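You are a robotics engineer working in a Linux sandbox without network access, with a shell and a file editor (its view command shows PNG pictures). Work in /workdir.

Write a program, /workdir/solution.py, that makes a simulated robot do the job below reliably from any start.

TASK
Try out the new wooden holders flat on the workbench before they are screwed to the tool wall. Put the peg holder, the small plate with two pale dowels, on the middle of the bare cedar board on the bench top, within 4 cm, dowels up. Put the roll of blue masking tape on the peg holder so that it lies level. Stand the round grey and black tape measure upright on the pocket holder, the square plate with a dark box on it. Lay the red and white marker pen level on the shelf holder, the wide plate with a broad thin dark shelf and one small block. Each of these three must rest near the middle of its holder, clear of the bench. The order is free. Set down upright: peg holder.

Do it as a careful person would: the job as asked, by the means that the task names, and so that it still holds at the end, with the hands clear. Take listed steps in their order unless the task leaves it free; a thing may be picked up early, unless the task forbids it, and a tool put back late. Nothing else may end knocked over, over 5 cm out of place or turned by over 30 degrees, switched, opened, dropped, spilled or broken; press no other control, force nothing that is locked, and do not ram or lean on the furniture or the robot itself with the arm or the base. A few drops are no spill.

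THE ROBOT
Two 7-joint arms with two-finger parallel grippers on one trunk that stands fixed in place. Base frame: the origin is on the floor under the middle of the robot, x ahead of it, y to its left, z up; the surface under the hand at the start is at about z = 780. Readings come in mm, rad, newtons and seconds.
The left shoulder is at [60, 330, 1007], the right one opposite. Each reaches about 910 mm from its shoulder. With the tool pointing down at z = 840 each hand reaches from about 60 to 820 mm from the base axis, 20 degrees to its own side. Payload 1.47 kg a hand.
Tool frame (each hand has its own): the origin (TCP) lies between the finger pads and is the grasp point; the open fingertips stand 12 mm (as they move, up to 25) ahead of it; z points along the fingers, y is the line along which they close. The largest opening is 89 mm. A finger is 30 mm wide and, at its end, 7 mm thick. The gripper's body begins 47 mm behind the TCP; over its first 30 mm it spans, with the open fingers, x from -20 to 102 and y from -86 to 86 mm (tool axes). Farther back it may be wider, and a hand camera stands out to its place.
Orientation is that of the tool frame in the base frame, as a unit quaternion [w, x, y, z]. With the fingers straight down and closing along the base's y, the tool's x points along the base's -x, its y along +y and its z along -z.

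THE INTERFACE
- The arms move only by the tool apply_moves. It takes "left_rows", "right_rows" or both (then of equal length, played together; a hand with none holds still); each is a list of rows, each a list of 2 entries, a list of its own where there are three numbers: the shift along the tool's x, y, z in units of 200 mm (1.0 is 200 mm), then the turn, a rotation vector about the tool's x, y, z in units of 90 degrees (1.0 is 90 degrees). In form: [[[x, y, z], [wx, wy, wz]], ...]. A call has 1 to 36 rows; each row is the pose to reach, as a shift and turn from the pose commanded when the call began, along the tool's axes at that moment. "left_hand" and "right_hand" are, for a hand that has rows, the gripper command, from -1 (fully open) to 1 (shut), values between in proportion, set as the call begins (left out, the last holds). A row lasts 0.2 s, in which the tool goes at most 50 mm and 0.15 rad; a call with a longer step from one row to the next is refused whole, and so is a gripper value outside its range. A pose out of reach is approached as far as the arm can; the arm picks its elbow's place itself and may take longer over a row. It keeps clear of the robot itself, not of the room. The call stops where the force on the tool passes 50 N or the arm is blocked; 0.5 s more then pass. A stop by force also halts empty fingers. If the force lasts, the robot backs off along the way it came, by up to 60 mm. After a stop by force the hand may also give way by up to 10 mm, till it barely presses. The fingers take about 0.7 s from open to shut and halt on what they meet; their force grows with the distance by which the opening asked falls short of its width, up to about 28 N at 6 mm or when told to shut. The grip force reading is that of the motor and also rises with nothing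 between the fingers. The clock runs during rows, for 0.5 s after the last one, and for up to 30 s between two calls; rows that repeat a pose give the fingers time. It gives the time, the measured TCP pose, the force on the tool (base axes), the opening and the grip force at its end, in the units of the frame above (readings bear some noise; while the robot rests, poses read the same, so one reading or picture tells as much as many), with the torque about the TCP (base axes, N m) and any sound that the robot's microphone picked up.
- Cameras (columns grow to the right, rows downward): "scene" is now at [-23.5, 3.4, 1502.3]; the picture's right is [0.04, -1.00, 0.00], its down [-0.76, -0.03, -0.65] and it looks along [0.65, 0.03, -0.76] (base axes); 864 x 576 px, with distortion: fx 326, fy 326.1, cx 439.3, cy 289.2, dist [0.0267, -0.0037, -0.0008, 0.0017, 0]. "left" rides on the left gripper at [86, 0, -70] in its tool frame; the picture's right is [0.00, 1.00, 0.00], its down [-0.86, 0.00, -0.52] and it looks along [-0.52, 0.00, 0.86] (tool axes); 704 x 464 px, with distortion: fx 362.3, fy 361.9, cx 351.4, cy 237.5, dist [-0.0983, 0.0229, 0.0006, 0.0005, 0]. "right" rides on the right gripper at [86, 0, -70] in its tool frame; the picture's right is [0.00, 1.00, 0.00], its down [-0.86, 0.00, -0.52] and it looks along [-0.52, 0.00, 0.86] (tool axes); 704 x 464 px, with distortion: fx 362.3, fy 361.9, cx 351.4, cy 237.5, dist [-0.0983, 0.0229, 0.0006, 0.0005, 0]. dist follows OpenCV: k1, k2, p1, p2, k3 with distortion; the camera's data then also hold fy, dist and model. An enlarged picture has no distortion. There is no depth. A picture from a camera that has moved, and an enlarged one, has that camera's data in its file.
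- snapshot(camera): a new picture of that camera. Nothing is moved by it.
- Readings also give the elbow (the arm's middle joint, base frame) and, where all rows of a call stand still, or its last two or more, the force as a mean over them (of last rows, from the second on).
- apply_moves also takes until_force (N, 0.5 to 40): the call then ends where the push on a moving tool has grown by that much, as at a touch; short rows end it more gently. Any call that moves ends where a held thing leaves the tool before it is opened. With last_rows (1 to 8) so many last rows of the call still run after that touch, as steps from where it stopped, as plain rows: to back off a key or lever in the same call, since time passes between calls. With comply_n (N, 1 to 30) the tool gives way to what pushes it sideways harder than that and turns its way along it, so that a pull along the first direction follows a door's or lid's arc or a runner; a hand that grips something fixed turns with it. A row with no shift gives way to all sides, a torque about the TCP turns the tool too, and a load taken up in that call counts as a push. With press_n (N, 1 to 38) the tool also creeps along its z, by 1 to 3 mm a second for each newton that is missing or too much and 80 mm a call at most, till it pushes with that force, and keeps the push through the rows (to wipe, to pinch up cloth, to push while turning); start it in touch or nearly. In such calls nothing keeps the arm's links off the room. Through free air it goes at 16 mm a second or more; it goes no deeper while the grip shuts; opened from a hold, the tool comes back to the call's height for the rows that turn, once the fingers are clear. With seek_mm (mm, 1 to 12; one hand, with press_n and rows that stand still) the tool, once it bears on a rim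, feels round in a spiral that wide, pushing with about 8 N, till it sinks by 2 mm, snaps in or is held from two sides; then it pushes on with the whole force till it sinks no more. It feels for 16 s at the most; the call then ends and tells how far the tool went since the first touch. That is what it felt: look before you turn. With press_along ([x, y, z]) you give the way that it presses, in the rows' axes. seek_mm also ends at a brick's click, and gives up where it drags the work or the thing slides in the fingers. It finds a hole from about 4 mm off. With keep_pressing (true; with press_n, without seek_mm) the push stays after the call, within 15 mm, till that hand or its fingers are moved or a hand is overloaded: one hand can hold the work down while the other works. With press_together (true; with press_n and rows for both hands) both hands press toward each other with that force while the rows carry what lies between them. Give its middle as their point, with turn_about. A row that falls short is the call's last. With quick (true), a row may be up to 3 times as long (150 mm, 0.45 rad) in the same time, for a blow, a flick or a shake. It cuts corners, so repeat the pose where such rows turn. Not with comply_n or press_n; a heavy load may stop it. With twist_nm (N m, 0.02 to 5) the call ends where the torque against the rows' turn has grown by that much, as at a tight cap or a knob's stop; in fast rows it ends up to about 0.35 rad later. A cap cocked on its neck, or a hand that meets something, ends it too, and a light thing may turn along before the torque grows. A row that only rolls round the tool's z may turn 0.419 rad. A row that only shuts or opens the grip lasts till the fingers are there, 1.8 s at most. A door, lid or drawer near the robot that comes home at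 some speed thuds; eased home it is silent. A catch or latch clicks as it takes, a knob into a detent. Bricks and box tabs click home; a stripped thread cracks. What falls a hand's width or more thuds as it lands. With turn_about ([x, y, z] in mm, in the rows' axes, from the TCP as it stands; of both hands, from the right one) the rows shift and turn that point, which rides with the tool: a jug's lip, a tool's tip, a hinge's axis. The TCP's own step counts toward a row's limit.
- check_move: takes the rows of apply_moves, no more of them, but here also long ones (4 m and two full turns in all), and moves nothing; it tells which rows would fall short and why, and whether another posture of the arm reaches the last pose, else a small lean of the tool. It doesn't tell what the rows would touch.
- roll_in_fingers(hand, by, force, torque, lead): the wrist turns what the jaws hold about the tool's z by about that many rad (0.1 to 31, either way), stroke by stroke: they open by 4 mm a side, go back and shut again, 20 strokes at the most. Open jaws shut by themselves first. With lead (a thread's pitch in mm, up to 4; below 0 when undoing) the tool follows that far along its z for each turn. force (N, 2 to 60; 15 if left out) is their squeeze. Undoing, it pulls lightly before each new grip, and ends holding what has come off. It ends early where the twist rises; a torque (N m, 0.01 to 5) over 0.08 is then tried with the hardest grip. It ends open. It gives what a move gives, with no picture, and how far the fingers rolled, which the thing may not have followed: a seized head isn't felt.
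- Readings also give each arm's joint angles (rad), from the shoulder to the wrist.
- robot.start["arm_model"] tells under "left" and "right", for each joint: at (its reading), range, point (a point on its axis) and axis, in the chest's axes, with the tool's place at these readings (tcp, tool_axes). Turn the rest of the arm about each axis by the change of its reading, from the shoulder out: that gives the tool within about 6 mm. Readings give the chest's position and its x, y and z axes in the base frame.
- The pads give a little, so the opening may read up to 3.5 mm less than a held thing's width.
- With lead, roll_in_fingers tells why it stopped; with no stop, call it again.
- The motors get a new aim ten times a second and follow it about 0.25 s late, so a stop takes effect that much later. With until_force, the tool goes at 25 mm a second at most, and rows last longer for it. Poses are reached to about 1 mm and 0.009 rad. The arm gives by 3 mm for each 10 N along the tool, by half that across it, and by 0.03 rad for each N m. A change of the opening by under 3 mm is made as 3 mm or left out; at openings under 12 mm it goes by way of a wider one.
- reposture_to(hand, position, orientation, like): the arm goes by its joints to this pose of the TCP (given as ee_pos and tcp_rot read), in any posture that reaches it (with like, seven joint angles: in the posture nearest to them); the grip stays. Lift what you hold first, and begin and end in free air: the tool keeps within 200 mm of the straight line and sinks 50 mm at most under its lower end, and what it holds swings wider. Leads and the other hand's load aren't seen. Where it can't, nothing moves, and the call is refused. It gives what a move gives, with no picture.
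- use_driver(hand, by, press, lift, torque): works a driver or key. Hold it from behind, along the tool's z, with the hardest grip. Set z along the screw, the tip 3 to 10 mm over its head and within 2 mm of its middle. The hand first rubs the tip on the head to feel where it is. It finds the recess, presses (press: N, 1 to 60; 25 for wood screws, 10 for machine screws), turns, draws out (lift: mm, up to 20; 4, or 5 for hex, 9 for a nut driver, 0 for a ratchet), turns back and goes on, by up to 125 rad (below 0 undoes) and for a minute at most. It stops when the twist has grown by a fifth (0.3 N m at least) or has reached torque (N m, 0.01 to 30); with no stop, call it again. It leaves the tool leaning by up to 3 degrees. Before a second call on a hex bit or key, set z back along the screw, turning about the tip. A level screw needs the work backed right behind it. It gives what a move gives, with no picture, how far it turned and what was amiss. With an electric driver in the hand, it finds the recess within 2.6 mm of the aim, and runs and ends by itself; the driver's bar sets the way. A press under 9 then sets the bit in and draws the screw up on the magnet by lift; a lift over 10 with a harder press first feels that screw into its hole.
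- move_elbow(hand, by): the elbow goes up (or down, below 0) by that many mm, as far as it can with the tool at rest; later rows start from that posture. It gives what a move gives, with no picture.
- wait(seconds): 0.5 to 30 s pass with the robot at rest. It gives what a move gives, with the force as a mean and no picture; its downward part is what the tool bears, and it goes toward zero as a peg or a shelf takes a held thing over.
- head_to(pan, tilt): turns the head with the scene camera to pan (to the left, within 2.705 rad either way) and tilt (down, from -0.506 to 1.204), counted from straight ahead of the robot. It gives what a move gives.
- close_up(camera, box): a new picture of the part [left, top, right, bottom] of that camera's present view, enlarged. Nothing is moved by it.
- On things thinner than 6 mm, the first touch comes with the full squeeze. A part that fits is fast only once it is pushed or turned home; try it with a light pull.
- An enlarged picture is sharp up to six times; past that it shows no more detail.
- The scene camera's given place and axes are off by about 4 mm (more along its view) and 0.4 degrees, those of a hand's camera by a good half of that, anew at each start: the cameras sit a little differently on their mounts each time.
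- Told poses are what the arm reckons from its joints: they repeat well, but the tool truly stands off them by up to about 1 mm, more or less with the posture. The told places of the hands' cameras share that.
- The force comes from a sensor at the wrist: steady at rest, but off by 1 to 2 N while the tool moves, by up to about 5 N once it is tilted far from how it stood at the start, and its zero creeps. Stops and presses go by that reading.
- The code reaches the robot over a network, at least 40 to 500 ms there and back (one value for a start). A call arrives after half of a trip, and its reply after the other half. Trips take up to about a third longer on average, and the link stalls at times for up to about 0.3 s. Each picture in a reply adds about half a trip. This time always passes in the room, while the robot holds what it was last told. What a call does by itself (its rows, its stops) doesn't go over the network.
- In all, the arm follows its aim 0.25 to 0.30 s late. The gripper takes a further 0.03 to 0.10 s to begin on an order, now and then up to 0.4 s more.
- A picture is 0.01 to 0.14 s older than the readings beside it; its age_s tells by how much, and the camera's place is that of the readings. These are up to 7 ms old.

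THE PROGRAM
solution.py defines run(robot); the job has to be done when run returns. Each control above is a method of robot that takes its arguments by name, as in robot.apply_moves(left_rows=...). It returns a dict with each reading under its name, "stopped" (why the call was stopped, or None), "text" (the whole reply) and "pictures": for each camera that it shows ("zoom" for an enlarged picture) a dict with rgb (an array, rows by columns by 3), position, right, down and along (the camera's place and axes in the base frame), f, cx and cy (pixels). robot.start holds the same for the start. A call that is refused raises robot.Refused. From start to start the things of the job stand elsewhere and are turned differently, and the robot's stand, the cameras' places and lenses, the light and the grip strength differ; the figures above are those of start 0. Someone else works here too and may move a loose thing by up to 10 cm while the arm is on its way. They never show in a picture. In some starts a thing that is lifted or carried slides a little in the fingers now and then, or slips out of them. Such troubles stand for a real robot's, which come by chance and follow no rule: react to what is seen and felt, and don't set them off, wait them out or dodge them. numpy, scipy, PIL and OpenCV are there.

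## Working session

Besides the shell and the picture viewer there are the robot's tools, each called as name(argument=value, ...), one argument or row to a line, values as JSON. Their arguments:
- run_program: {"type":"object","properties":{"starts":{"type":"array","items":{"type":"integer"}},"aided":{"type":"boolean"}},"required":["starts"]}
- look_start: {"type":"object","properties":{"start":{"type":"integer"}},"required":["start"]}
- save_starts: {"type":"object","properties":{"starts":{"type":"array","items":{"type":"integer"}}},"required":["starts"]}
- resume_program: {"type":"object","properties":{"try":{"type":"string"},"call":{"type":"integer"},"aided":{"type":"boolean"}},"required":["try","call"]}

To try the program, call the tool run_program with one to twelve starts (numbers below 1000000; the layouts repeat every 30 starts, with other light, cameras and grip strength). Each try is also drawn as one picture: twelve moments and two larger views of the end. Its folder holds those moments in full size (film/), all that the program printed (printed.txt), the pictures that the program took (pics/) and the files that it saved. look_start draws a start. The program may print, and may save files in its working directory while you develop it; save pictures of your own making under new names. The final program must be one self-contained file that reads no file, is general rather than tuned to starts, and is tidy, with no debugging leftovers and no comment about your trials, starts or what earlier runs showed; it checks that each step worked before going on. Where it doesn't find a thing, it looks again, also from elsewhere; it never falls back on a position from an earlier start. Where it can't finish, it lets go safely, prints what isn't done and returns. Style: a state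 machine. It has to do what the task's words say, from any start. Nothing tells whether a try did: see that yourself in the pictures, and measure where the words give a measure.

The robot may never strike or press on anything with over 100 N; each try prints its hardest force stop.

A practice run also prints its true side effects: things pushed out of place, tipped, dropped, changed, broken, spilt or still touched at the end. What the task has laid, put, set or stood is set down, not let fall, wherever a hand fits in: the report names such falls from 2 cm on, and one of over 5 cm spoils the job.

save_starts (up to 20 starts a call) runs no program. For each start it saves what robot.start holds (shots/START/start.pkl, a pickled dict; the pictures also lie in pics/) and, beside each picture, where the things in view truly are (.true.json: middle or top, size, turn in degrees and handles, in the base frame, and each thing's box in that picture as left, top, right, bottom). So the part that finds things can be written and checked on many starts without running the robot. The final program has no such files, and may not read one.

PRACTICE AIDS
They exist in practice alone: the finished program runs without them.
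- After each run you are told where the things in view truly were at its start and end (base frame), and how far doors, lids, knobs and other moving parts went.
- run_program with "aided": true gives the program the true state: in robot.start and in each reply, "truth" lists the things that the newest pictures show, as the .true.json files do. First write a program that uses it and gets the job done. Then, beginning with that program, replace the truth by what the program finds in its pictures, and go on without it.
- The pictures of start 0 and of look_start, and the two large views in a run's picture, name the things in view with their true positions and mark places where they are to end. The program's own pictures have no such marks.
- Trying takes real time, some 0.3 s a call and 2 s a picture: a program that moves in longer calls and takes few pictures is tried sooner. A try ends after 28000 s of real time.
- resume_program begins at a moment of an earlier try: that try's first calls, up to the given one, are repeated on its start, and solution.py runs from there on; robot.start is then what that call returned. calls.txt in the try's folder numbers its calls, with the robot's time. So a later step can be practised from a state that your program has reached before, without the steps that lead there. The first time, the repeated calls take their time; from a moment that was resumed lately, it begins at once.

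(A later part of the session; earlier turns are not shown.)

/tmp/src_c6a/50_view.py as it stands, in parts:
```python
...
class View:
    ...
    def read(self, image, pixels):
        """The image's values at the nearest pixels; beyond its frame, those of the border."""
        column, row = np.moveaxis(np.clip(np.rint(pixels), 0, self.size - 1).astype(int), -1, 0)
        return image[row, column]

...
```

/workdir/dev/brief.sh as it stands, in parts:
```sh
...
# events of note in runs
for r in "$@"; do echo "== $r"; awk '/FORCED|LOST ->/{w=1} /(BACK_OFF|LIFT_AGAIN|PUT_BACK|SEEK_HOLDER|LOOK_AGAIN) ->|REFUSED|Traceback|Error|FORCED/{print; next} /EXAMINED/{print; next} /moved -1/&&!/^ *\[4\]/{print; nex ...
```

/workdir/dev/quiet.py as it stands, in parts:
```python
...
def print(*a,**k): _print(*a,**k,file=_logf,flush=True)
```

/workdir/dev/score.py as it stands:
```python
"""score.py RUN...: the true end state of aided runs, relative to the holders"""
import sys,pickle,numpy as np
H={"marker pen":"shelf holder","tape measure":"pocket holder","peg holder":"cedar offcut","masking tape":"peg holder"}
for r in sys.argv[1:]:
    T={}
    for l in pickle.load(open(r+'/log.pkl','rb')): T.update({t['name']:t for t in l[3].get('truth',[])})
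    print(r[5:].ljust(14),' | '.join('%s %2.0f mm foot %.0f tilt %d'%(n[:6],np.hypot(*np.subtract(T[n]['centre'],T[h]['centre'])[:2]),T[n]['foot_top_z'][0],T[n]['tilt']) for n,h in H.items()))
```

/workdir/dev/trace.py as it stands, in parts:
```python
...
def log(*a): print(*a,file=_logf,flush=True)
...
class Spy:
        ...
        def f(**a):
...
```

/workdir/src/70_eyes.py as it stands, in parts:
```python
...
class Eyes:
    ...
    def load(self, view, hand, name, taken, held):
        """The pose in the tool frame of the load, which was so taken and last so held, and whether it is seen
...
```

```bash
cd /workdir; python3 dev/score.py runs/019_*; grep -nE "tape measure|FORCED|->|held|stopped|text" runs/019_start69/log.txt | grep -vE "SEEN near .* moved [0-3] " | sed 's/ cpu [0-9.]*//; s/^[0-9]*: *//' | awk '/APPROACH tape measure/{p=1} /APPROACH peg/{p=0} p' | cut -c1-165 | head -110
```

```text
019_start64    marker 19 mm foot 793 tilt 18 | tape m 15 mm foot 856 tilt 1 | peg ho  1 mm foot 796 tilt 0 | maskin 32 mm foot 812 tilt 0
019_start66    marker 20 mm foot 793 tilt 18 | tape m 14 mm foot 856 tilt 1 | peg ho  2 mm foot 796 tilt 0 | maskin 33 mm foot 812 tilt 0
019_start67    marker 17 mm foot 790 tilt 54 | tape m 14 mm foot 856 tilt 1 | peg ho  1 mm foot 796 tilt 0 | maskin 33 mm foot 812 tilt 0
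019_start69    marker 22 mm foot 792 tilt 54 | tape m 13 mm foot 856 tilt 1 | peg ho  1 mm foot 796 tilt 0 | maskin 31 mm foot 812 tilt 0
019_start70    marker 23 mm foot 796 tilt 0 | tape m 15 mm foot 856 tilt 1 | peg ho  7 mm foot 796 tilt 0 | maskin 33 mm foot 812 tilt 0
019_start71    marker 23 mm foot 792 tilt 36 | tape m 15 mm foot 856 tilt 1 | peg ho 11 mm foot 796 tilt 0 | maskin 32 mm foot 812 tilt 0
019_start73    marker 21 mm foot 790 tilt 145 | tape m 14 mm foot 856 tilt 1 | peg ho  1 mm foot 796 tilt 0 | maskin 33 mm foot 812 tilt 0
019_start76    marker 23 mm foot 793 tilt 18 | tape m 14 mm foot 856 tilt 1 | peg ho  1 mm foot 796 tilt 0 | maskin 33 mm foot 812 tilt 0
[130] t=290 CHOOSE -> APPROACH tape measure right cost 0.2 lean 0 skew 0 
[132] t=295 APPROACH -> AIM tcp [ 438. -120.  978.] gap 64.0 place [ 479. -305.  888.]
[134] t=296 AIM -> AIM tcp [ 438. -121.  922.] gap 64.0 place [ 479. -305.  888.]
[136] t=300 AIM -> AIM tcp [ 439. -120.  851.] gap 64.0 place [ 479. -305.  888.]
[138] t=303 AIM -> GRIP tcp [ 439. -120.  812.] gap 64.0 place [ 479. -305.  888.]
[140] t=307 GRIP -> CARRY tcp [ 439. -120.  874.] gap 32.0 place [ 479. -305.  888.]
[141] held 0.71 change [ -0.1   0.4 -19.3] 1deg err [-0.  0.  4.] tilt 1/0 top [819.0, 887.0]
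[143] text: heard: thud
FORCED DROP tape measure [ 479.3 -304.6  952.4]
[145] t=314 CARRY -> LOST tcp [ 479. -305.  952.] gap 0.0 place [ 479. -305.  907.]
[145] t=314 LOST -> SURVEY tcp [ 479. -305.  952.] gap 0.0 place [ 479. -305.  907.]
[148] tape measure SEEN far 0.54 fallen 0.61 moved -1 [ 447. -263.  830.] err [ 2. -2.  1.] tilt 0/1 top [796.0, 863.0]
[148] t=316 SURVEY -> CHOOSE 
[148] t=316 CHOOSE -> LOOK_CLOSER 
[151] tape measure EXAMINED 0.59/0 0.59/0 0.25/90 0.45/90 0.32/118 0.52/167 0.54/171 moved 0 [ 447. -263.  830.] err [ 2. -2.  1.] tilt 0/1 top [796.0, 863.0]
[151] t=342 LOOK_CLOSER -> CHOOSE 
[151] t=342 CHOOSE -> APPROACH tape measure left cost 7.6 lean 35 skew 0 
[154] t=380 APPROACH -> AIM tcp [ 450. -191.  983.] gap 88.8 place [ 480. -297.  891.]
[156] t=381 AIM -> AIM tcp [ 450. -192.  921.] gap 88.8 place [ 480. -297.  891.]
[158] t=386 AIM -> AIM tcp [ 444. -232.  864.] gap 88.8 place [ 480. -297.  891.]
[160] t=390 AIM -> GRIP tcp [ 444. -253.  830.] gap 88.8 place [ 480. -297.  891.]
[162] t=394 GRIP -> CARRY tcp [ 445. -254.  936.] gap 72.0 place [ 480. -297.  891.]
[163] held 0.57 change [ 0.3 -0.6  1.1] 0deg err [-0. -1.  2.] tilt 1/0 top [901.0, 968.0]
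[164] t=396 CARRY -> CARRY tcp [ 476. -295.  935.] gap 72.0 place [ 476. -296.  890.]
[165] held 0.53 change [ 0.3 -0.6  0.4] 0deg err [ 0. -2.  2.] tilt 0/1 top [899.0, 967.0]
[166] t=397 CARRY -> LOWER tcp [ 475. -295.  934.] gap 72.0 place [ 476. -295.  889.]
[168] held 0.58 change [-0.3  0.4  0.1] 0deg err [-0. -2.  1.] tilt 0/1 top [873.0, 941.0]
[168] t=400 LOWER -> TOUCH_DOWN tcp [ 476. -296.  908.] gap 72.0 place [ 476. -295.  889.]
[169] stopped: stopped in row 19 (left hand): the force on the tool changed by as much as was asked; the commanded pose now l
[170] held 0.57 change [ 0.1 -0.2 -0.2] 0deg err [-0. -1.  1.] tilt 0/1 top [856.0, 924.0]
[170] t=404 TOUCH_DOWN -> RELEASE tcp [ 476. -295.  891.] gap 72.0 place [ 476. -295.  889.]
[174] tape measure SEAT 0.55/0 moved 3 [ 474. -302.  890.] err [-2.  1.  1.] tilt 0/1 top [856.0, 923.0]
[174] t=409 RELEASE -> SURVEY tcp [ 481. -233.  980.] gap 78.4 place [ 476. -295.  889.]
[176] t=412 SURVEY -> CHOOSE 
```

```bash
cd /workdir && cat > /tmp/f.py <<'E'
import sys,pickle,re,glob,numpy as np
for r in sys.argv[1:]:
    L=pickle.load(open(r+'/log.pkl','rb')); txt=open(r+'/log.txt').read().split('\n')
    def truth(n,k):
        for l in L[k:]:
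            for t in l[3].get('truth',[]):
                if t['name']==n: return t
    def last(n):
        for l in L[::-1]:
            for t in l[3].get('truth',[]):
                if t['name']==n: return t
    name=None; forced=False
    for l in txt:
        m=re.search(r'CHOOSE -> APPROACH (\w+ \w+)',l)
        if m: name=m.group(1)
        if 'FORCED' in l: forced=True
        m=re.match(r'\[(\d+)\].* -> LOST tcp \[([^\]]*)\]',l)
        if m:
            t=truth(name,int(m.group(1))+1); f=last(name); tcp=np.array(m.group(2).split(),float)
            if t:
                d=np.hypot(*(np.subtract(t['centre'],f['centre'])[:2])); d0=np.hypot(*(tcp-f['centre'])[:2])
                if d<90 or d0<60: print(r[5:],name,'forced' if forced else 'natural','tcp',tcp,'%.0f from final;'%d0,'rest',t['centre'],'tilt',t['tilt'],'%.0f from final'%d)
            forced=False
E
python3 /tmp/f.py runs/019_* runs/018_* runs/017_* runs/014_* runs/015_* runs/009_*
```

```text
019_start67 tape measure forced tcp [ 481. -308.  928.] 38 from final; rest [467.0, -43.0, 813.0] tilt 1 301 from final
019_start69 tape measure forced tcp [ 479. -305.  952.] 4 from final; rest [445.0, -261.0, 829.0] tilt 1 52 from final
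019_start70 masking tape forced tcp [605. -12. 967.] 79 from final; rest [580.0, 3.0, 824.0] tilt 9 87 from final
019_start71 marker pen forced tcp [472. 393. 940.] 103 from final; rest [480.0, 275.0, 805.0] tilt 36 18 from final
019_start71 peg holder forced tcp [526. -28. 918.] 57 from final; rest [493.0, -20.0, 842.0] tilt 0 81 from final
019_start71 masking tape forced tcp [493. -62. 967.] 54 from final; rest [445.0, -48.0, 805.0] tilt 13 101 from final
019_start73 marker pen natural tcp [565. 378. 936.] 36 from final; rest [623.0, 294.0, 788.0] tilt 162 115 from final
019_start73 tape measure forced tcp [ 446. -265.  933.] 22 from final; rest [496.0, -54.0, 796.0] tilt 90 239 from final
017_start13 tape measure forced tcp [ 445. -287.  932.] 2 from final; rest [514.0, 3.0, 813.0] tilt 1 300 from final
017_start42 tape measure forced tcp [ 338. -295.  932.] 1 from final; rest [456.0, -105.0, 796.0] tilt 90 222 from final
017_start42 tape measure forced tcp [ 341. -270.  939.] 24 from final; rest [423.0, -76.0, 796.0] tilt 90 234 from final
017_start44 tape measure forced tcp [ 401. -241.  939.] 245 from final; rest [196.0, -107.0, 62.0] tilt 90 0 from final
017_start46 tape measure forced tcp [ 394. -296.  932.] 17 from final; rest [399.0, -41.0, 814.0] tilt 103 271 from final
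017_start47 tape measure forced tcp [ 404. -312.  926.] 53 from final; rest [397.0, -102.0, 796.0] tilt 90 260 from final
014_start13 tape measure natural tcp [ 507. -129.  934.] 62 from final; rest [503.0, -191.0, 814.0] tilt 101 0 from final
014_start17 peg holder forced tcp [507. -26. 919.] 35 from final; rest [470.0, -21.0, 842.0] tilt 0 47 from final
014_start18 peg holder forced tcp [530.  -6. 918.] 37 from final; rest [504.0, 61.0, 842.0] tilt 0 50 from final
014_start18 masking tape forced tcp [558.  52. 967.] 17 from final; rest [395.0, 31.0, 792.0] tilt 180 151 from final
014_start31 masking tape forced tcp [514.  25. 968.] 49 from final; rest [467.0, -20.0, 803.0] tilt 11 107 from final
014_start33 tape measure forced tcp [ 432. -175.  944.] 73 from final; rest [360.0, -184.0, 796.0] tilt 90 0 from final
014_start8 marker pen forced tcp [527. 258. 942.] 46 from final; rest [572.0, 122.0, 788.0] tilt 162 188 from final
014_start8 peg holder forced tcp [ 602. -134.  918.] 33 from final; rest [576.0, -72.0, 842.0] tilt 0 44 from final
015_start13 tape measure forced tcp [ 446. -286.  931.] 195 from final; rest [514.0, -34.0, 814.0] tilt 103 67 from final
015_start13 tape measure natural tcp [511. -38. 877.] 62 from final; rest [516.0, -34.0, 814.0] tilt 103 67 from final
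015_start35 tape measure forced tcp [ 488. -252.  939.] 200 from final; rest [292.0, -213.0, 16.0] tilt 90 0 from final
015_start39 tape measure forced tcp [ 473. -278.  927.] 24 from final; rest [447.0, -236.0, 829.0] tilt 1 72 from final
015_start40 tape measure forced tcp [ 367. -311.  927.] 25 from final; rest [396.0, -271.0, 829.0] tilt 1 70 from final
015_start42 tape measure natural tcp [ 417. -110.  900.] 44 from final; rest [417.0, -110.0, 813.0] tilt 1 44 from final
015_start42 tape measure natural tcp [ 372. -214.  926.] 80 from final; rest [416.0, -167.0, 813.0] tilt 1 47 from final
015_start42 tape measure forced tcp [ 375. -175.  933.] 40 from final; rest [393.0, -135.0, 814.0] tilt 101 12 from final
015_start8 tape measure forced tcp [ 396. -269.  925.] 224 from final; rest [441.0, -50.0, 814.0] tilt 101 0 from final
009_start11 tape measure natural tcp [ 435. -379.  983.] 11 from final; rest [440.0, -333.0, 889.0] tilt 1 36 from final
009_start8 tape measure natural tcp [ 398. -230.  913.] 57 from final; rest [385.0, -175.0, 813.0] tilt 1 0 from final
```

```bash
cd /workdir && ./build.sh && wc -l solution.py && python -c "import ast;ast.parse(open('solution.py').read())" && ls src dev runs && cat build.sh && sed -n 1,420p solution.py
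```

```text
1852 solution.py
1852 solution.py
dev:
aided1.py
base.py
brief.sh
cam.py
cases.py
colstat.py
colstat2.py
colstat3.py
colstat4.py
data.py
drops.py
edit.py
ex1.py
ex2.py
ex3.py
far.py
fing.py
fing2.py
fing3.py
inhand.py
kin.py
lib.py
meas.py
meas2.py
meas3.py
mont.py
ov.py
ovc.py
ovt.py
quiet.py
replay.py
score.py
show.py
showfalse.py
simik.py
spy.py
synth.py
tcal.py
tcal2.py
tfalse.py
tfit.py
tnear.py
tnear_show.py
tplan.py
trace.py
tsurvey.py
tumble.py

runs:
002_start1
003_start1
004_start0
005_start0
006_start1
006_start2
006_start3
006_start4
006_start5
006_start6
007_start10
007_start11
007_start12
007_start13
007_start14
007_start15
007_start16
007_start17
007_start4
007_start7
007_start8
007_start9
008_start1
008_start13
009_start0
009_start10
009_start11
009_start12
009_start2
009_start3
009_start4
009_start5
009_start6
009_start7
009_start8
009_start9
010_start14
010_start15
010_start16
010_start17
010_start18
010_start19
010_start30
010_start32
014_start13
014_start16
014_start17
014_start18
014_start31
014_start33
014_start34
014_start8
015_start13
015_start33
015_start35
015_start37
015_start39
015_start40
015_start42
015_start8
016_start30
016_start31
016_start32
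016_start33
016_start34
016_start35
016_start36
016_start37
016_start38
016_start39
016_start40
016_start41
017_start13
017_start42
017_start44
017_start46
017_start47
017_start8
018_start42
018_start43
018_start44
018_start45
018_start46
018_start47
018_start48
018_start49
018_start60
018_start61
018_start62
018_start63
019_start64
019_start66
019_start67
019_start69
019_start70
019_start71
019_start73
019_start76

src:
00_doc.py
10_geom.py
20_shapes.py
30_arm.py
40_plan.py
50_view.py
55_find.py
60_robot.py
70_eyes.py
80_job.py
#!/bin/bash
# build.sh [dev files...]
cd /workdir; cat src/*.py > solution.py; for f in "$@"; do cat dev/$f.py >> solution.py; done; python3 -m pyflakes solution.py 2>/dev/null; python3 -c "import ast;ast.parse(open('/workdir/solution.py').read())"; wc -l solution.py
"""Tries out the wooden holders on the workbench.

The peg holder goes on the middle of the cedar board, the roll of masking tape on the peg holder, the tape measure
on the pocket holder and the marker pen on the shelf holder. Things are found by fitting their shapes to the
cameras' pictures. A state machine (Job) moves them one by one, and looks and feels after each step.
"""
import enum
import functools
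import itertools
from dataclasses import dataclass, replace

import cv2
import numpy as np
from scipy.optimize import least_squares
from scipy.spatial import cKDTree
from scipy.spatial.transform import Rotation, Slerp

BENCH = 780.0     # height of the bench top
PLATE = 16.0      # thickness of the holders' plates and of the cedar board
HANDS = ("left", "right")


# ---------------------------------------------------------------------------
# Poses (4 x 4 matrices; mm, and degrees for turns)
# ---------------------------------------------------------------------------

def shift(x=0.0, y=0.0, z=0.0):
    pose = np.eye(4)
    pose[:3, 3] = x, y, z
    return pose


def turn(x=0.0, y=0.0, z=0.0):
    """A turn by the rotation vector (x, y, z)."""
    pose = np.eye(4)
    pose[:3, :3] = cv2.Rodrigues(np.radians([x, y, z]))[0]
    return pose


def inverse(pose):
    return np.linalg.inv(pose)


def carry(pose, points):
    """Points of the pose's own frame, given in the outer frame."""
    return np.asarray(points, float) @ pose[:3, :3].T + pose[:3, 3]


def unit(v):
    return v / np.maximum(np.linalg.norm(v, axis=-1, keepdims=True), 1e-9)


def rotation_vector(rotation):
    return Rotation.from_matrix(rotation).as_rotvec()


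def slope(pose, axis=2):
    """Angle between one of the pose's axes and the vertical."""
    return np.degrees(np.arccos(np.clip(pose[2, axis], -1, 1)))


def distance(a, b):
    return np.linalg.norm(a[:3, 3] - b[:3, 3])


def sideways(a, b):
    """Distance between two poses, seen from above."""
    return np.linalg.norm(a[:2, 3] - b[:2, 3])


def angle_between(a, b):
    return np.degrees(np.linalg.norm(rotation_vector(a[:3, :3].T @ b[:3, :3])))


def yaw_between(a, b):
    """That part of the turn from one pose to the other which is about the vertical."""
    whole = b[:3, :3] @ a[:3, :3].T
    return np.degrees(np.arctan2(whole[1, 0] - whole[0, 1], whole[0, 0] + whole[1, 1]))


def raised(pose, z):
    return shift(z=z - pose[2, 3]) @ pose


def line(a, b, steps, spin=0.0):
    """Poses after a up to b; spin (+-360) takes the turn about the vertical the other way round."""
    t = np.arange(1, steps + 1)[:, None] / steps
    yaw = yaw_between(a, b)
    rest = rotation_vector((turn(z=-yaw) @ b)[:3, :3] @ a[:3, :3].T)
    about_vertical = Rotation.from_rotvec(t * [0, 0, np.radians(yaw + spin)])
    poses = np.tile(np.eye(4), (steps, 1, 1))
    poses[:, :3, :3] = (about_vertical * Rotation.from_rotvec(t * rest)).as_matrix() @ a[:3, :3]
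    poses[:, :3, 3] = a[:3, 3] + t * (b[:3, 3] - a[:3, 3])
    return poses


def evenly(poses, mm, degrees):
    """Poses along the chain of poses, after its first, in equal steps of at most so many mm and degrees."""
    poses = np.array(poses)
    ends = np.cumsum([0] + [max(distance(a, b) / mm, angle_between(a, b) / degrees, 1e-6)
                            for a, b in zip(poses, poses[1:])])
    marks = np.linspace(0, ends[-1], int(np.ceil(ends[-1])) + 1)[1:]
    steps = np.tile(np.eye(4), (len(marks), 1, 1))
    steps[:, :3, :3] = Slerp(ends, Rotation.from_matrix(poses[:, :3, :3]))(marks).as_matrix()
    steps[:, :3, 3] = np.transpose([np.interp(marks, ends, poses[:, axis, 3]) for axis in range(3)])
    return steps


# ---------------------------------------------------------------------------
# Shapes of the things
# ---------------------------------------------------------------------------

# Mean and spread of each colour's tone: brightness, warmth and redness, relative to the bench top.
TONES = {
    "bench": ((-0.1, 0.0, 0.0), (0.35, 0.06, 0.028)),
    "cedar": ((-0.2, 0.26, 0.06), (0.25, 0.085, 0.035)),
    "plate": ((-0.35, 0.21, 0.07), (0.3, 0.08, 0.03)),
    "red plate": ((-0.68, 0.13, 0.133), (0.36, 0.095, 0.038)),
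    "dark wood": ((-0.87, 0.02, 0.177), (0.36, 0.08, 0.037)),
    "pale wood": ((-0.1, 0.1, 0.0), (0.38, 0.075, 0.032)),
    "blue": ((-0.65, -0.98, 0.05), (0.5, 0.19, 0.11)),
    "black": ((-1.1, -0.33, 0.01), (0.45, 0.1, 0.045)),
    "grey": ((-0.5, -0.34, 0.025), (0.45, 0.08, 0.04)),
    "white": ((0.15, -0.21, 0.04), (0.33, 0.07, 0.045)),
    "red": ((-0.6, 0.19, 0.62), (0.5, 0.17, 0.15)),
}
COLOURS = [*TONES, None]
GOLDEN = (5 ** 0.5 - 1) / 2


class Prism:
    """A convex outline (anticlockwise) drawn out along the z axis of its frame."""

    def __init__(self, outline, z0, z1, colour, frame=np.eye(4), solid=True, rims=(0, 1), sides=True):
        self.outline = np.asarray(outline, float)
        self.levels, self.colour, self.frame = (z0, z1), colour, frame
        self.solid, self.rims, self.sides = solid, rims, sides
        self.runs = np.roll(self.outline, -1, 0) - self.outline
        self.outward = unit(np.c_[self.runs[:, 1], -self.runs[:, 0], np.zeros(len(self.runs))])
        normals = np.vstack([self.outward, [0, 0, -1], [0, 0, 1]])
        offsets = np.r_[(self.outward[:, :2] * self.outline).sum(1), -z0, z1]
        self.normals = normals @ frame[:3, :3].T
        self.offsets = offsets + self.normals @ frame[:3, 3]
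        self.corners = carry(frame, [(*xy, z) for xy in self.outline for z in self.levels])

    def border(self, step):
        """Evenly spaced points round the outline, and the side that each lies on."""
        ends = np.r_[0, np.cumsum(np.linalg.norm(self.runs, axis=1))]
        count = max(8, round(ends[-1] / step))
        along = (np.arange(count) + 0.5) * ends[-1] / count
        side = np.searchsorted(ends, along) - 1
        share = (along - ends[side]) / np.diff(ends)[side]
        return self.outline[side] + self.runs[side] * share[:, None], side

    def spaced(self, low, high, step):
        count = max(1, round((high - low) / step))
        return low + (np.arange(count) + 0.5) * (high - low) / count

    def faces(self, step):
        """Points on the faces, with their normals."""
        border, side = self.border(step)
        rows = [(*xy, z, *self.outward[s]) for xy, s in zip(border, side) for z in self.spaced(*self.levels, step)]
        low, high = self.outline.min(0), self.outline.max(0)
        for xy in itertools.product(self.spaced(low[0], high[0], step), self.spaced(low[1], high[1], step)):
            if (((xy - self.outline) * self.outward[:, :2]).sum(1) < 0).all():
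                rows += [(*xy, self.levels[0], 0, 0, -1), (*xy, self.levels[1], 0, 0, 1)]
        return self.placed(np.array(rows))

    def edges(self, step):
        """Points on the edges: place, direction, the two faces' normals; and whether the edge is sharp."""
        border, side = self.border(step)
        rows, sharp = [], []
        for rim in self.rims:
            rows += [(*xy, self.levels[rim], *unit(self.runs[s]), 0, *self.outward[s], 0, 0, 2 * rim - 1)
                     for xy, s in zip(border, side)]
        sharp += [True] * len(rows)
        for corner in range(len(self.outline) if self.sides else 0):
            before, after = self.outward[corner - 1], self.outward[corner]
            for z in self.spaced(*self.levels, step):
                rows.append((*self.outline[corner], z, 0, 0, 1, *before, *after))
                sharp.append(before @ after < 0.5)
        return self.placed(np.array(rows).reshape(-1, 12)), np.array(sharp, bool)

    def placed(self, rows):
        vectors = rows.reshape(len(rows), rows.shape[1] // 3, 3) @ self.frame[:3, :3].T
        vectors[:, 0] += self.frame[:3, 3]
        return vectors


def block(x0, x1, y0, y1, z0, z1, colour, **options):
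    return Prism([(x0, y0), (x1, y0), (x1, y1), (x0, y1)], z0, z1, colour, **options)


def arc(radius, degrees):
    return radius * np.c_[np.cos(np.radians(degrees)), np.sin(np.radians(degrees))]


def rod(radius, z0, z1, colour, frame=np.eye(4), corners=16, **options):
    return Prism(arc(radius, np.arange(corners) * 360 / corners), z0, z1, colour, frame, **options)


def screw(x, y):
    return rod(4.5, PLATE, 50, None, shift(x, y), 8, rims=(), sides=False)


class Shape:
    """A rigid thing made of prisms, sampled for the planner and for the fit to pictures."""

    def __init__(self, parts, step=5.0, bore=0.0, rounding=0.7):
        self.solids = [part for part in parts if part.solid]
        faces = [part.faces(step) for part in self.solids]
        colours = np.repeat([COLOURS.index(part.colour) for part in self.solids], [len(each) for each in faces])
        faces = np.concatenate(faces)
        colours[np.linalg.norm(faces[:, 0, :2], axis=1) < bore] = COLOURS.index(None)
        outer = ~self.contains(faces[:, 0] + 0.5 * faces[:, 1])
        self.faces, self.face_colours = faces[outer], colours[outer]
        edges, sharp = zip(*(part.edges(step) for part in parts))
        colours = np.repeat([COLOURS.index(part.colour) for part in parts], [len(each) for each in edges])
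        edges, sharp = np.concatenate(edges), np.concatenate(sharp)
        outer = ~self.contains(edges[:, 0] + 0.5 * unit(edges[:, 2] + edges[:, 3]), -0.2)
        self.edges, self.sharp, self.edge_colours = edges[outer], sharp[outer], colours[outer]
        self.points = np.vstack([self.faces[:, 0], self.edges[self.sharp, 0]])
        self.edges[self.sharp, 0] -= rounding * unit(self.edges[self.sharp, 2] + self.edges[self.sharp, 3])
        self.centre = (self.points.min(0) + self.points.max(0)) / 2
        self.radius = np.linalg.norm(self.points - self.centre, axis=1).max()

    def shown_faces(self, eye, most):
        """Indices of face points that show from the eye, spread evenly over the picture."""
        facing = np.maximum((unit(eye - self.faces[:, 0]) * self.faces[:, 1]).sum(1) - 0.1, 0)
        facing[self.face_colours == COLOURS.index(None)] = 0
        facing /= np.sqrt(np.bincount(self.face_colours, facing) + 1)[self.face_colours]
        total = np.cumsum(facing)
        chosen = np.searchsorted(total, total[-1] * np.sort(np.arange(1, most + 1) * GOLDEN % 1))
        return chosen[~self.hides(eye, self.faces[chosen, 0] + 0.4 * self.faces[chosen, 1])]

    def shown_edges(self, eye, most):
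        """Indices of edge points that show from the eye."""
        facing = ((eye - self.edges[:, :1]) * self.edges[:, 2:]).sum(2) > 0
        chosen = np.flatnonzero((facing[:, 0] != facing[:, 1]) | (facing.all(1) & self.sharp))
        chosen = chosen[::len(chosen) // most + 1]
        place, _, one, other = self.edges[chosen].transpose(1, 0, 2)
        return chosen[~self.hides(eye, place + 0.5 * unit(one + other), -0.3)]

    def outline(self, eye, most, gap):
        """Points on the outline as the eye sees it, points that lie outside it by the gap, and the colours within."""
        chosen = self.shown_edges(eye, most)
        place, along, one, other = self.edges[chosen].transpose(1, 0, 2)
        across = unit(np.cross(along, place - eye))
        outside = place + gap * across * np.sign((across * (one + other)).sum(1, keepdims=True))
        free = ~self.hides(eye, 2 * outside - eye, gap / 2)
        return place[free], outside[free], self.edge_colours[chosen[free]]

    def bodies(self, pose):
        return [carry(pose, part.corners) for part in self.solids]

    def contains(self, points, margin=0.0):
        inside = np.zeros(len(points), bool)
        for part in self.solids:
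            inside |= (points @ part.normals.T < part.offsets + margin).all(1)
        return inside

    def hides(self, eye, points, grown=0.0):
        """Whether the sight line from the eye to each point passes through the shape."""
        hidden = np.zeros(len(points), bool)
        rays = points - eye
        for part in self.solids:
            rate = rays @ part.normals.T
            with np.errstate(divide="ignore", invalid="ignore"):
                reach = (part.offsets + grown - part.normals @ eye) / rate
            enter = np.where(rate < 0, reach, 0).max(1)
            leave = np.where(rate >= 0, reach, 1).min(1)
            hidden |= enter < np.minimum(leave, 1)
        return hidden


# Holders and the board have their origin under the plate's middle; the three loose things at their own middle.
DOWELS = [shift(x, 1, PLATE) @ turn(x=-8) for x in (-33, 33)]
DOWEL_LENGTH = 76.0
BOX_TOP = 76.0
ALONG_X, ALONG_Y = turn(y=90), turn(x=90)
SHAPES = {
    "cedar board": Shape(
        [block(-150, 150, -69, 55, 0, PLATE, "cedar"), block(-150, 150, 55, 69, 0, PLATE, "pale wood")], 8),
    "peg holder": Shape(
        [block(-85, 85, -35, 35, 0, PLATE, "plate"), screw(-68, 0), screw(68, 0)]
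        + [rod(6, 0, DOWEL_LENGTH, "pale wood", dowel) for dowel in DOWELS]),
    "pocket holder": Shape(
        [block(-65, 65, -65, 65, 0, PLATE, "plate"), block(-55, 55, -59, 5, BOX_TOP - 10, BOX_TOP, "dark wood"),
         block(-55, 55, -59, -47, PLATE, BOX_TOP - 10, "dark wood", rims=(0,)),
         block(-55, -43, -47, 5, PLATE, BOX_TOP - 10, "dark wood", rims=(0,)),
         block(43, 55, -47, 5, PLATE, BOX_TOP - 10, "dark wood", rims=(0,))]),
    "shelf holder": Shape(
        [block(-55, 55, -85, 85, 0, PLATE, "red plate"), block(-50, 50, 19.5, 36.5, PLATE, 86, "dark wood"),
         block(-50, 50, 36.5, 46.5, 74, 86, "dark wood"), block(-12, 12, -67, -43, PLATE, 46, "dark wood"),
         screw(0, -18), screw(0, 66)]),
    "masking tape": Shape(
        [Prism(np.vstack([arc(56, [a, a + 20]), arc(38.5, [a + 20, a])]), -12.3, 12.3, "blue", rims=(), sides=False)
         for a in range(0, 360, 20)]
        + [rod(56, -12.3, 12.3, "blue", corners=48, solid=False),
           rod(41, -12.3, 12.3, "blue", corners=48, solid=False, sides=False)], bore=42, rounding=0),
    "tape measure": Shape(
        [Prism(np.vstack([[(-35, -30), (-32, -33.5), (32, -33.5), (35, -30)], arc(34, range(0, 181, 15))]),
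               -15.5, 15.5, "black", ALONG_Y),
         rod(28, -18, 18, "grey", ALONG_Y, 24)], 4, rounding=0.35),
    "marker pen": Shape(
        [rod(8.4, -67.5, -60, "red", ALONG_X), rod(8.5, -60, 19, "white", ALONG_X),
         rod(9, 19, 67.5, "red", ALONG_X)], 4, rounding=0),
}


HAND_CAMERA = (86, 0, -70)      # in the tool frame
FINGER_BOXES, BODY_BOXES = slice(0, 3), slice(3, None)
# Straight pieces of a wide open finger's outline as the hand's camera sees it, in the tool frame.
PAD_OUTLINE = [((-15.5, 44.5, -22), (-15.5, 44.5, 7)), ((-12, 44.5, 11), (12, 44.5, 11)),
               ((14.5, 46.5, 10.3), (14.5, 49.5, 10.3)), ((15.5, 51, 7), (15.5, 51, -8))]


@functools.lru_cache(maxsize=None)
def gripper_boxes(gap):
    """The hand as boxes (x0, x1, y0, y1, z0, z1) in the tool frame; each has a twin at -y."""
    half = gap / 2
    tip = fingertip(gap)
    corner_y = np.interp(gap, [0, 18, 33, 89], [52, 60, 67, 87])
    corner_z = np.interp(gap, [0, 18, 33, 89], [-35, -39, -44, -62])
    link_y, link_z = (half + 18 + corner_y) / 2, (tip - 43 + corner_z) / 2
    return np.array([
        (-16, 16, half, half + 7, tip - 41, tip - 2), (-13, 13, half, half + 7, tip - 2, tip),      # pad
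        (-9, 9, half + 7, half + 14, tip - 43, tip - 7),                                          # finger
        (-14, 14, min(half + 4, 20), half + 18, -50, tip - 41),                                     # inner link
        (-7, 7, half, link_y, -90, tip - 45), (-7, 7, half, corner_y, -90, (link_z + corner_z) / 2),  # outer link
        (-23, 23, 0, 51, -80, -45), (-31, 31, 0, 51, -115, -80), (-38, 38, 0, 53, -200, -115),      # body
        (-55, -30, 0, 17, -117, -78),
        (75, 110, 0, 16, -98, -62), (30, 80, 0, 5, -130, -85)])                                     # camera


def fingertip(gap):
    """How far the fingertips stand ahead of the tool's origin."""
    return np.interp(gap, [0, 33, 60, 89], [25.5, 25, 21, 13])


def gripper_clearance(tool, gap, points, parts=slice(None)):
    """Smallest distance from the hand, or from some of its boxes, to any of the points (30 at the most)."""
    local = carry(inverse(tool), points)
    local[:, 1] = np.abs(local[:, 1])
    boxes = gripper_boxes(gap)[parts]
    low, high = boxes[:, 0::2], boxes[:, 1::2]
    local = local[((local > low.min(0) - 30) & (local < high.max(0) + 30)).all(1)]
    outside = np.maximum(low[:, None] - local, local - high[:, None])
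    apart = np.linalg.norm(np.maximum(outside, 0), axis=2) + np.minimum(outside.max(2), 0)
    return apart.min(initial=30.0)


def gripper_lowest(tool, gap, parts=slice(None)):
    """Height of the lowest corner of the hand, or of some of its boxes."""
    boxes = gripper_boxes(gap)[parts]
    up = tool[2, :3] * [1, -np.sign(tool[2, 1]), 1]
    return tool[2, 3] + np.minimum(boxes[:, 0::2] * up, boxes[:, 1::2] * up).sum(1).min()


def finger_bodies(tool, gap):
    """Corner points of those boxes of the hand that its camera can see."""
    return [carry(tool, list(itertools.product(box[0:2], side * box[2:4], box[4:6])))
            for box in gripper_boxes(gap)[:7] for side in (-1, 1)]


@functools.lru_cache(maxsize=None)
def gripper_points(gap):
    """Points on the hand's forward faces, in the tool frame."""
    return np.array([(x, side * y, z1) for x0, x1, y0, y1, _, z1 in gripper_boxes(gap)
                     for x in np.linspace(x0, x1, 3) for y in np.linspace(y0, y1, 3) for side in (-1, 1)])


# ---------------------------------------------------------------------------
# Arm kinematics (q is a batch of postures)
# ---------------------------------------------------------------------------

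class Arm:
    LIMIT_MARGIN = 0.15
    PARKED = np.array([[-0.75, -0.75, 0.0, 2.3, 0.0, 1.55, 0.0]])

    def __init__(self, model, chest):
        self.at = np.array(model["at"])
        self.low, self.high = np.array(model["range"]).T
        self.points = np.array(model["point"]) + chest
        self.axes = unit(np.array(model["axis"]))
        self.crosses = [np.cross(np.eye(3), axis) for axis in self.axes]
        self.tool = shift(*(np.array(model["tcp"]) + chest))
        self.tool[:3, :3] = Rotation.from_matrix(np.array(model["tool_axes"]).T).as_matrix()
        self.shoulder, elbow, wrist = self.points[[0, 3, 4]]
        self.length = np.linalg.norm(elbow - self.shoulder) + np.linalg.norm(wrist - elbow)
        wrist = carry(inverse(self.tool), wrist)
        self.wrist_back, self.wrist_aside = -wrist[2], np.hypot(*wrist[:2])

    def forward(self, q):
        """The tool's poses, and a point on each joint's axis with that axis."""
        rotation, offset = np.tile(np.eye(3), (len(q), 1, 1)), np.zeros((len(q), 3))
        points, axes = [], []
        for joint, cross in enumerate(self.crosses):
            points.append(rotation @ self.points[joint] + offset)
            axes.append(rotation @ self.axes[joint])
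            by = (q[:, joint] - self.at[joint])[:, None, None]
            rotation = rotation @ (np.eye(3) + np.sin(by) * cross + (1 - np.cos(by)) * (cross @ cross))
            offset = points[-1] - rotation @ self.points[joint]
        moved = np.tile(np.eye(4), (len(q), 1, 1))
        moved[:, :3, :3], moved[:, :3, 3] = rotation, offset
        return moved @ self.tool, np.stack(points, 1), np.stack(axes, 1)

    def pose(self, posture):
        return self.forward(posture[None])[0][0]

    def step(self, q, goals, drift=None):
        """The smallest joint step toward the goals, and how far (mm) the tool is from them."""
        tool, points, axes = self.forward(q)
        error = np.c_[(goals[:, :3, 3] - tool[:, :3, 3]) / 300,
                      rotation_vector(goals[:, :3, :3] @ tool[:, :3, :3].transpose(0, 2, 1))]
        columns = np.concatenate([np.cross(axes, tool[:, None, :3, 3] - points) / 300, axes], 2)
        jacobian = columns.transpose(0, 2, 1)
        drift = np.zeros_like(q) if drift is None else drift
        wanted = error[..., None] - jacobian @ drift[..., None]
        change = (columns @ np.linalg.solve(jacobian @ columns + 5e-4 * np.eye(6), wanted))[..., 0] + drift
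```

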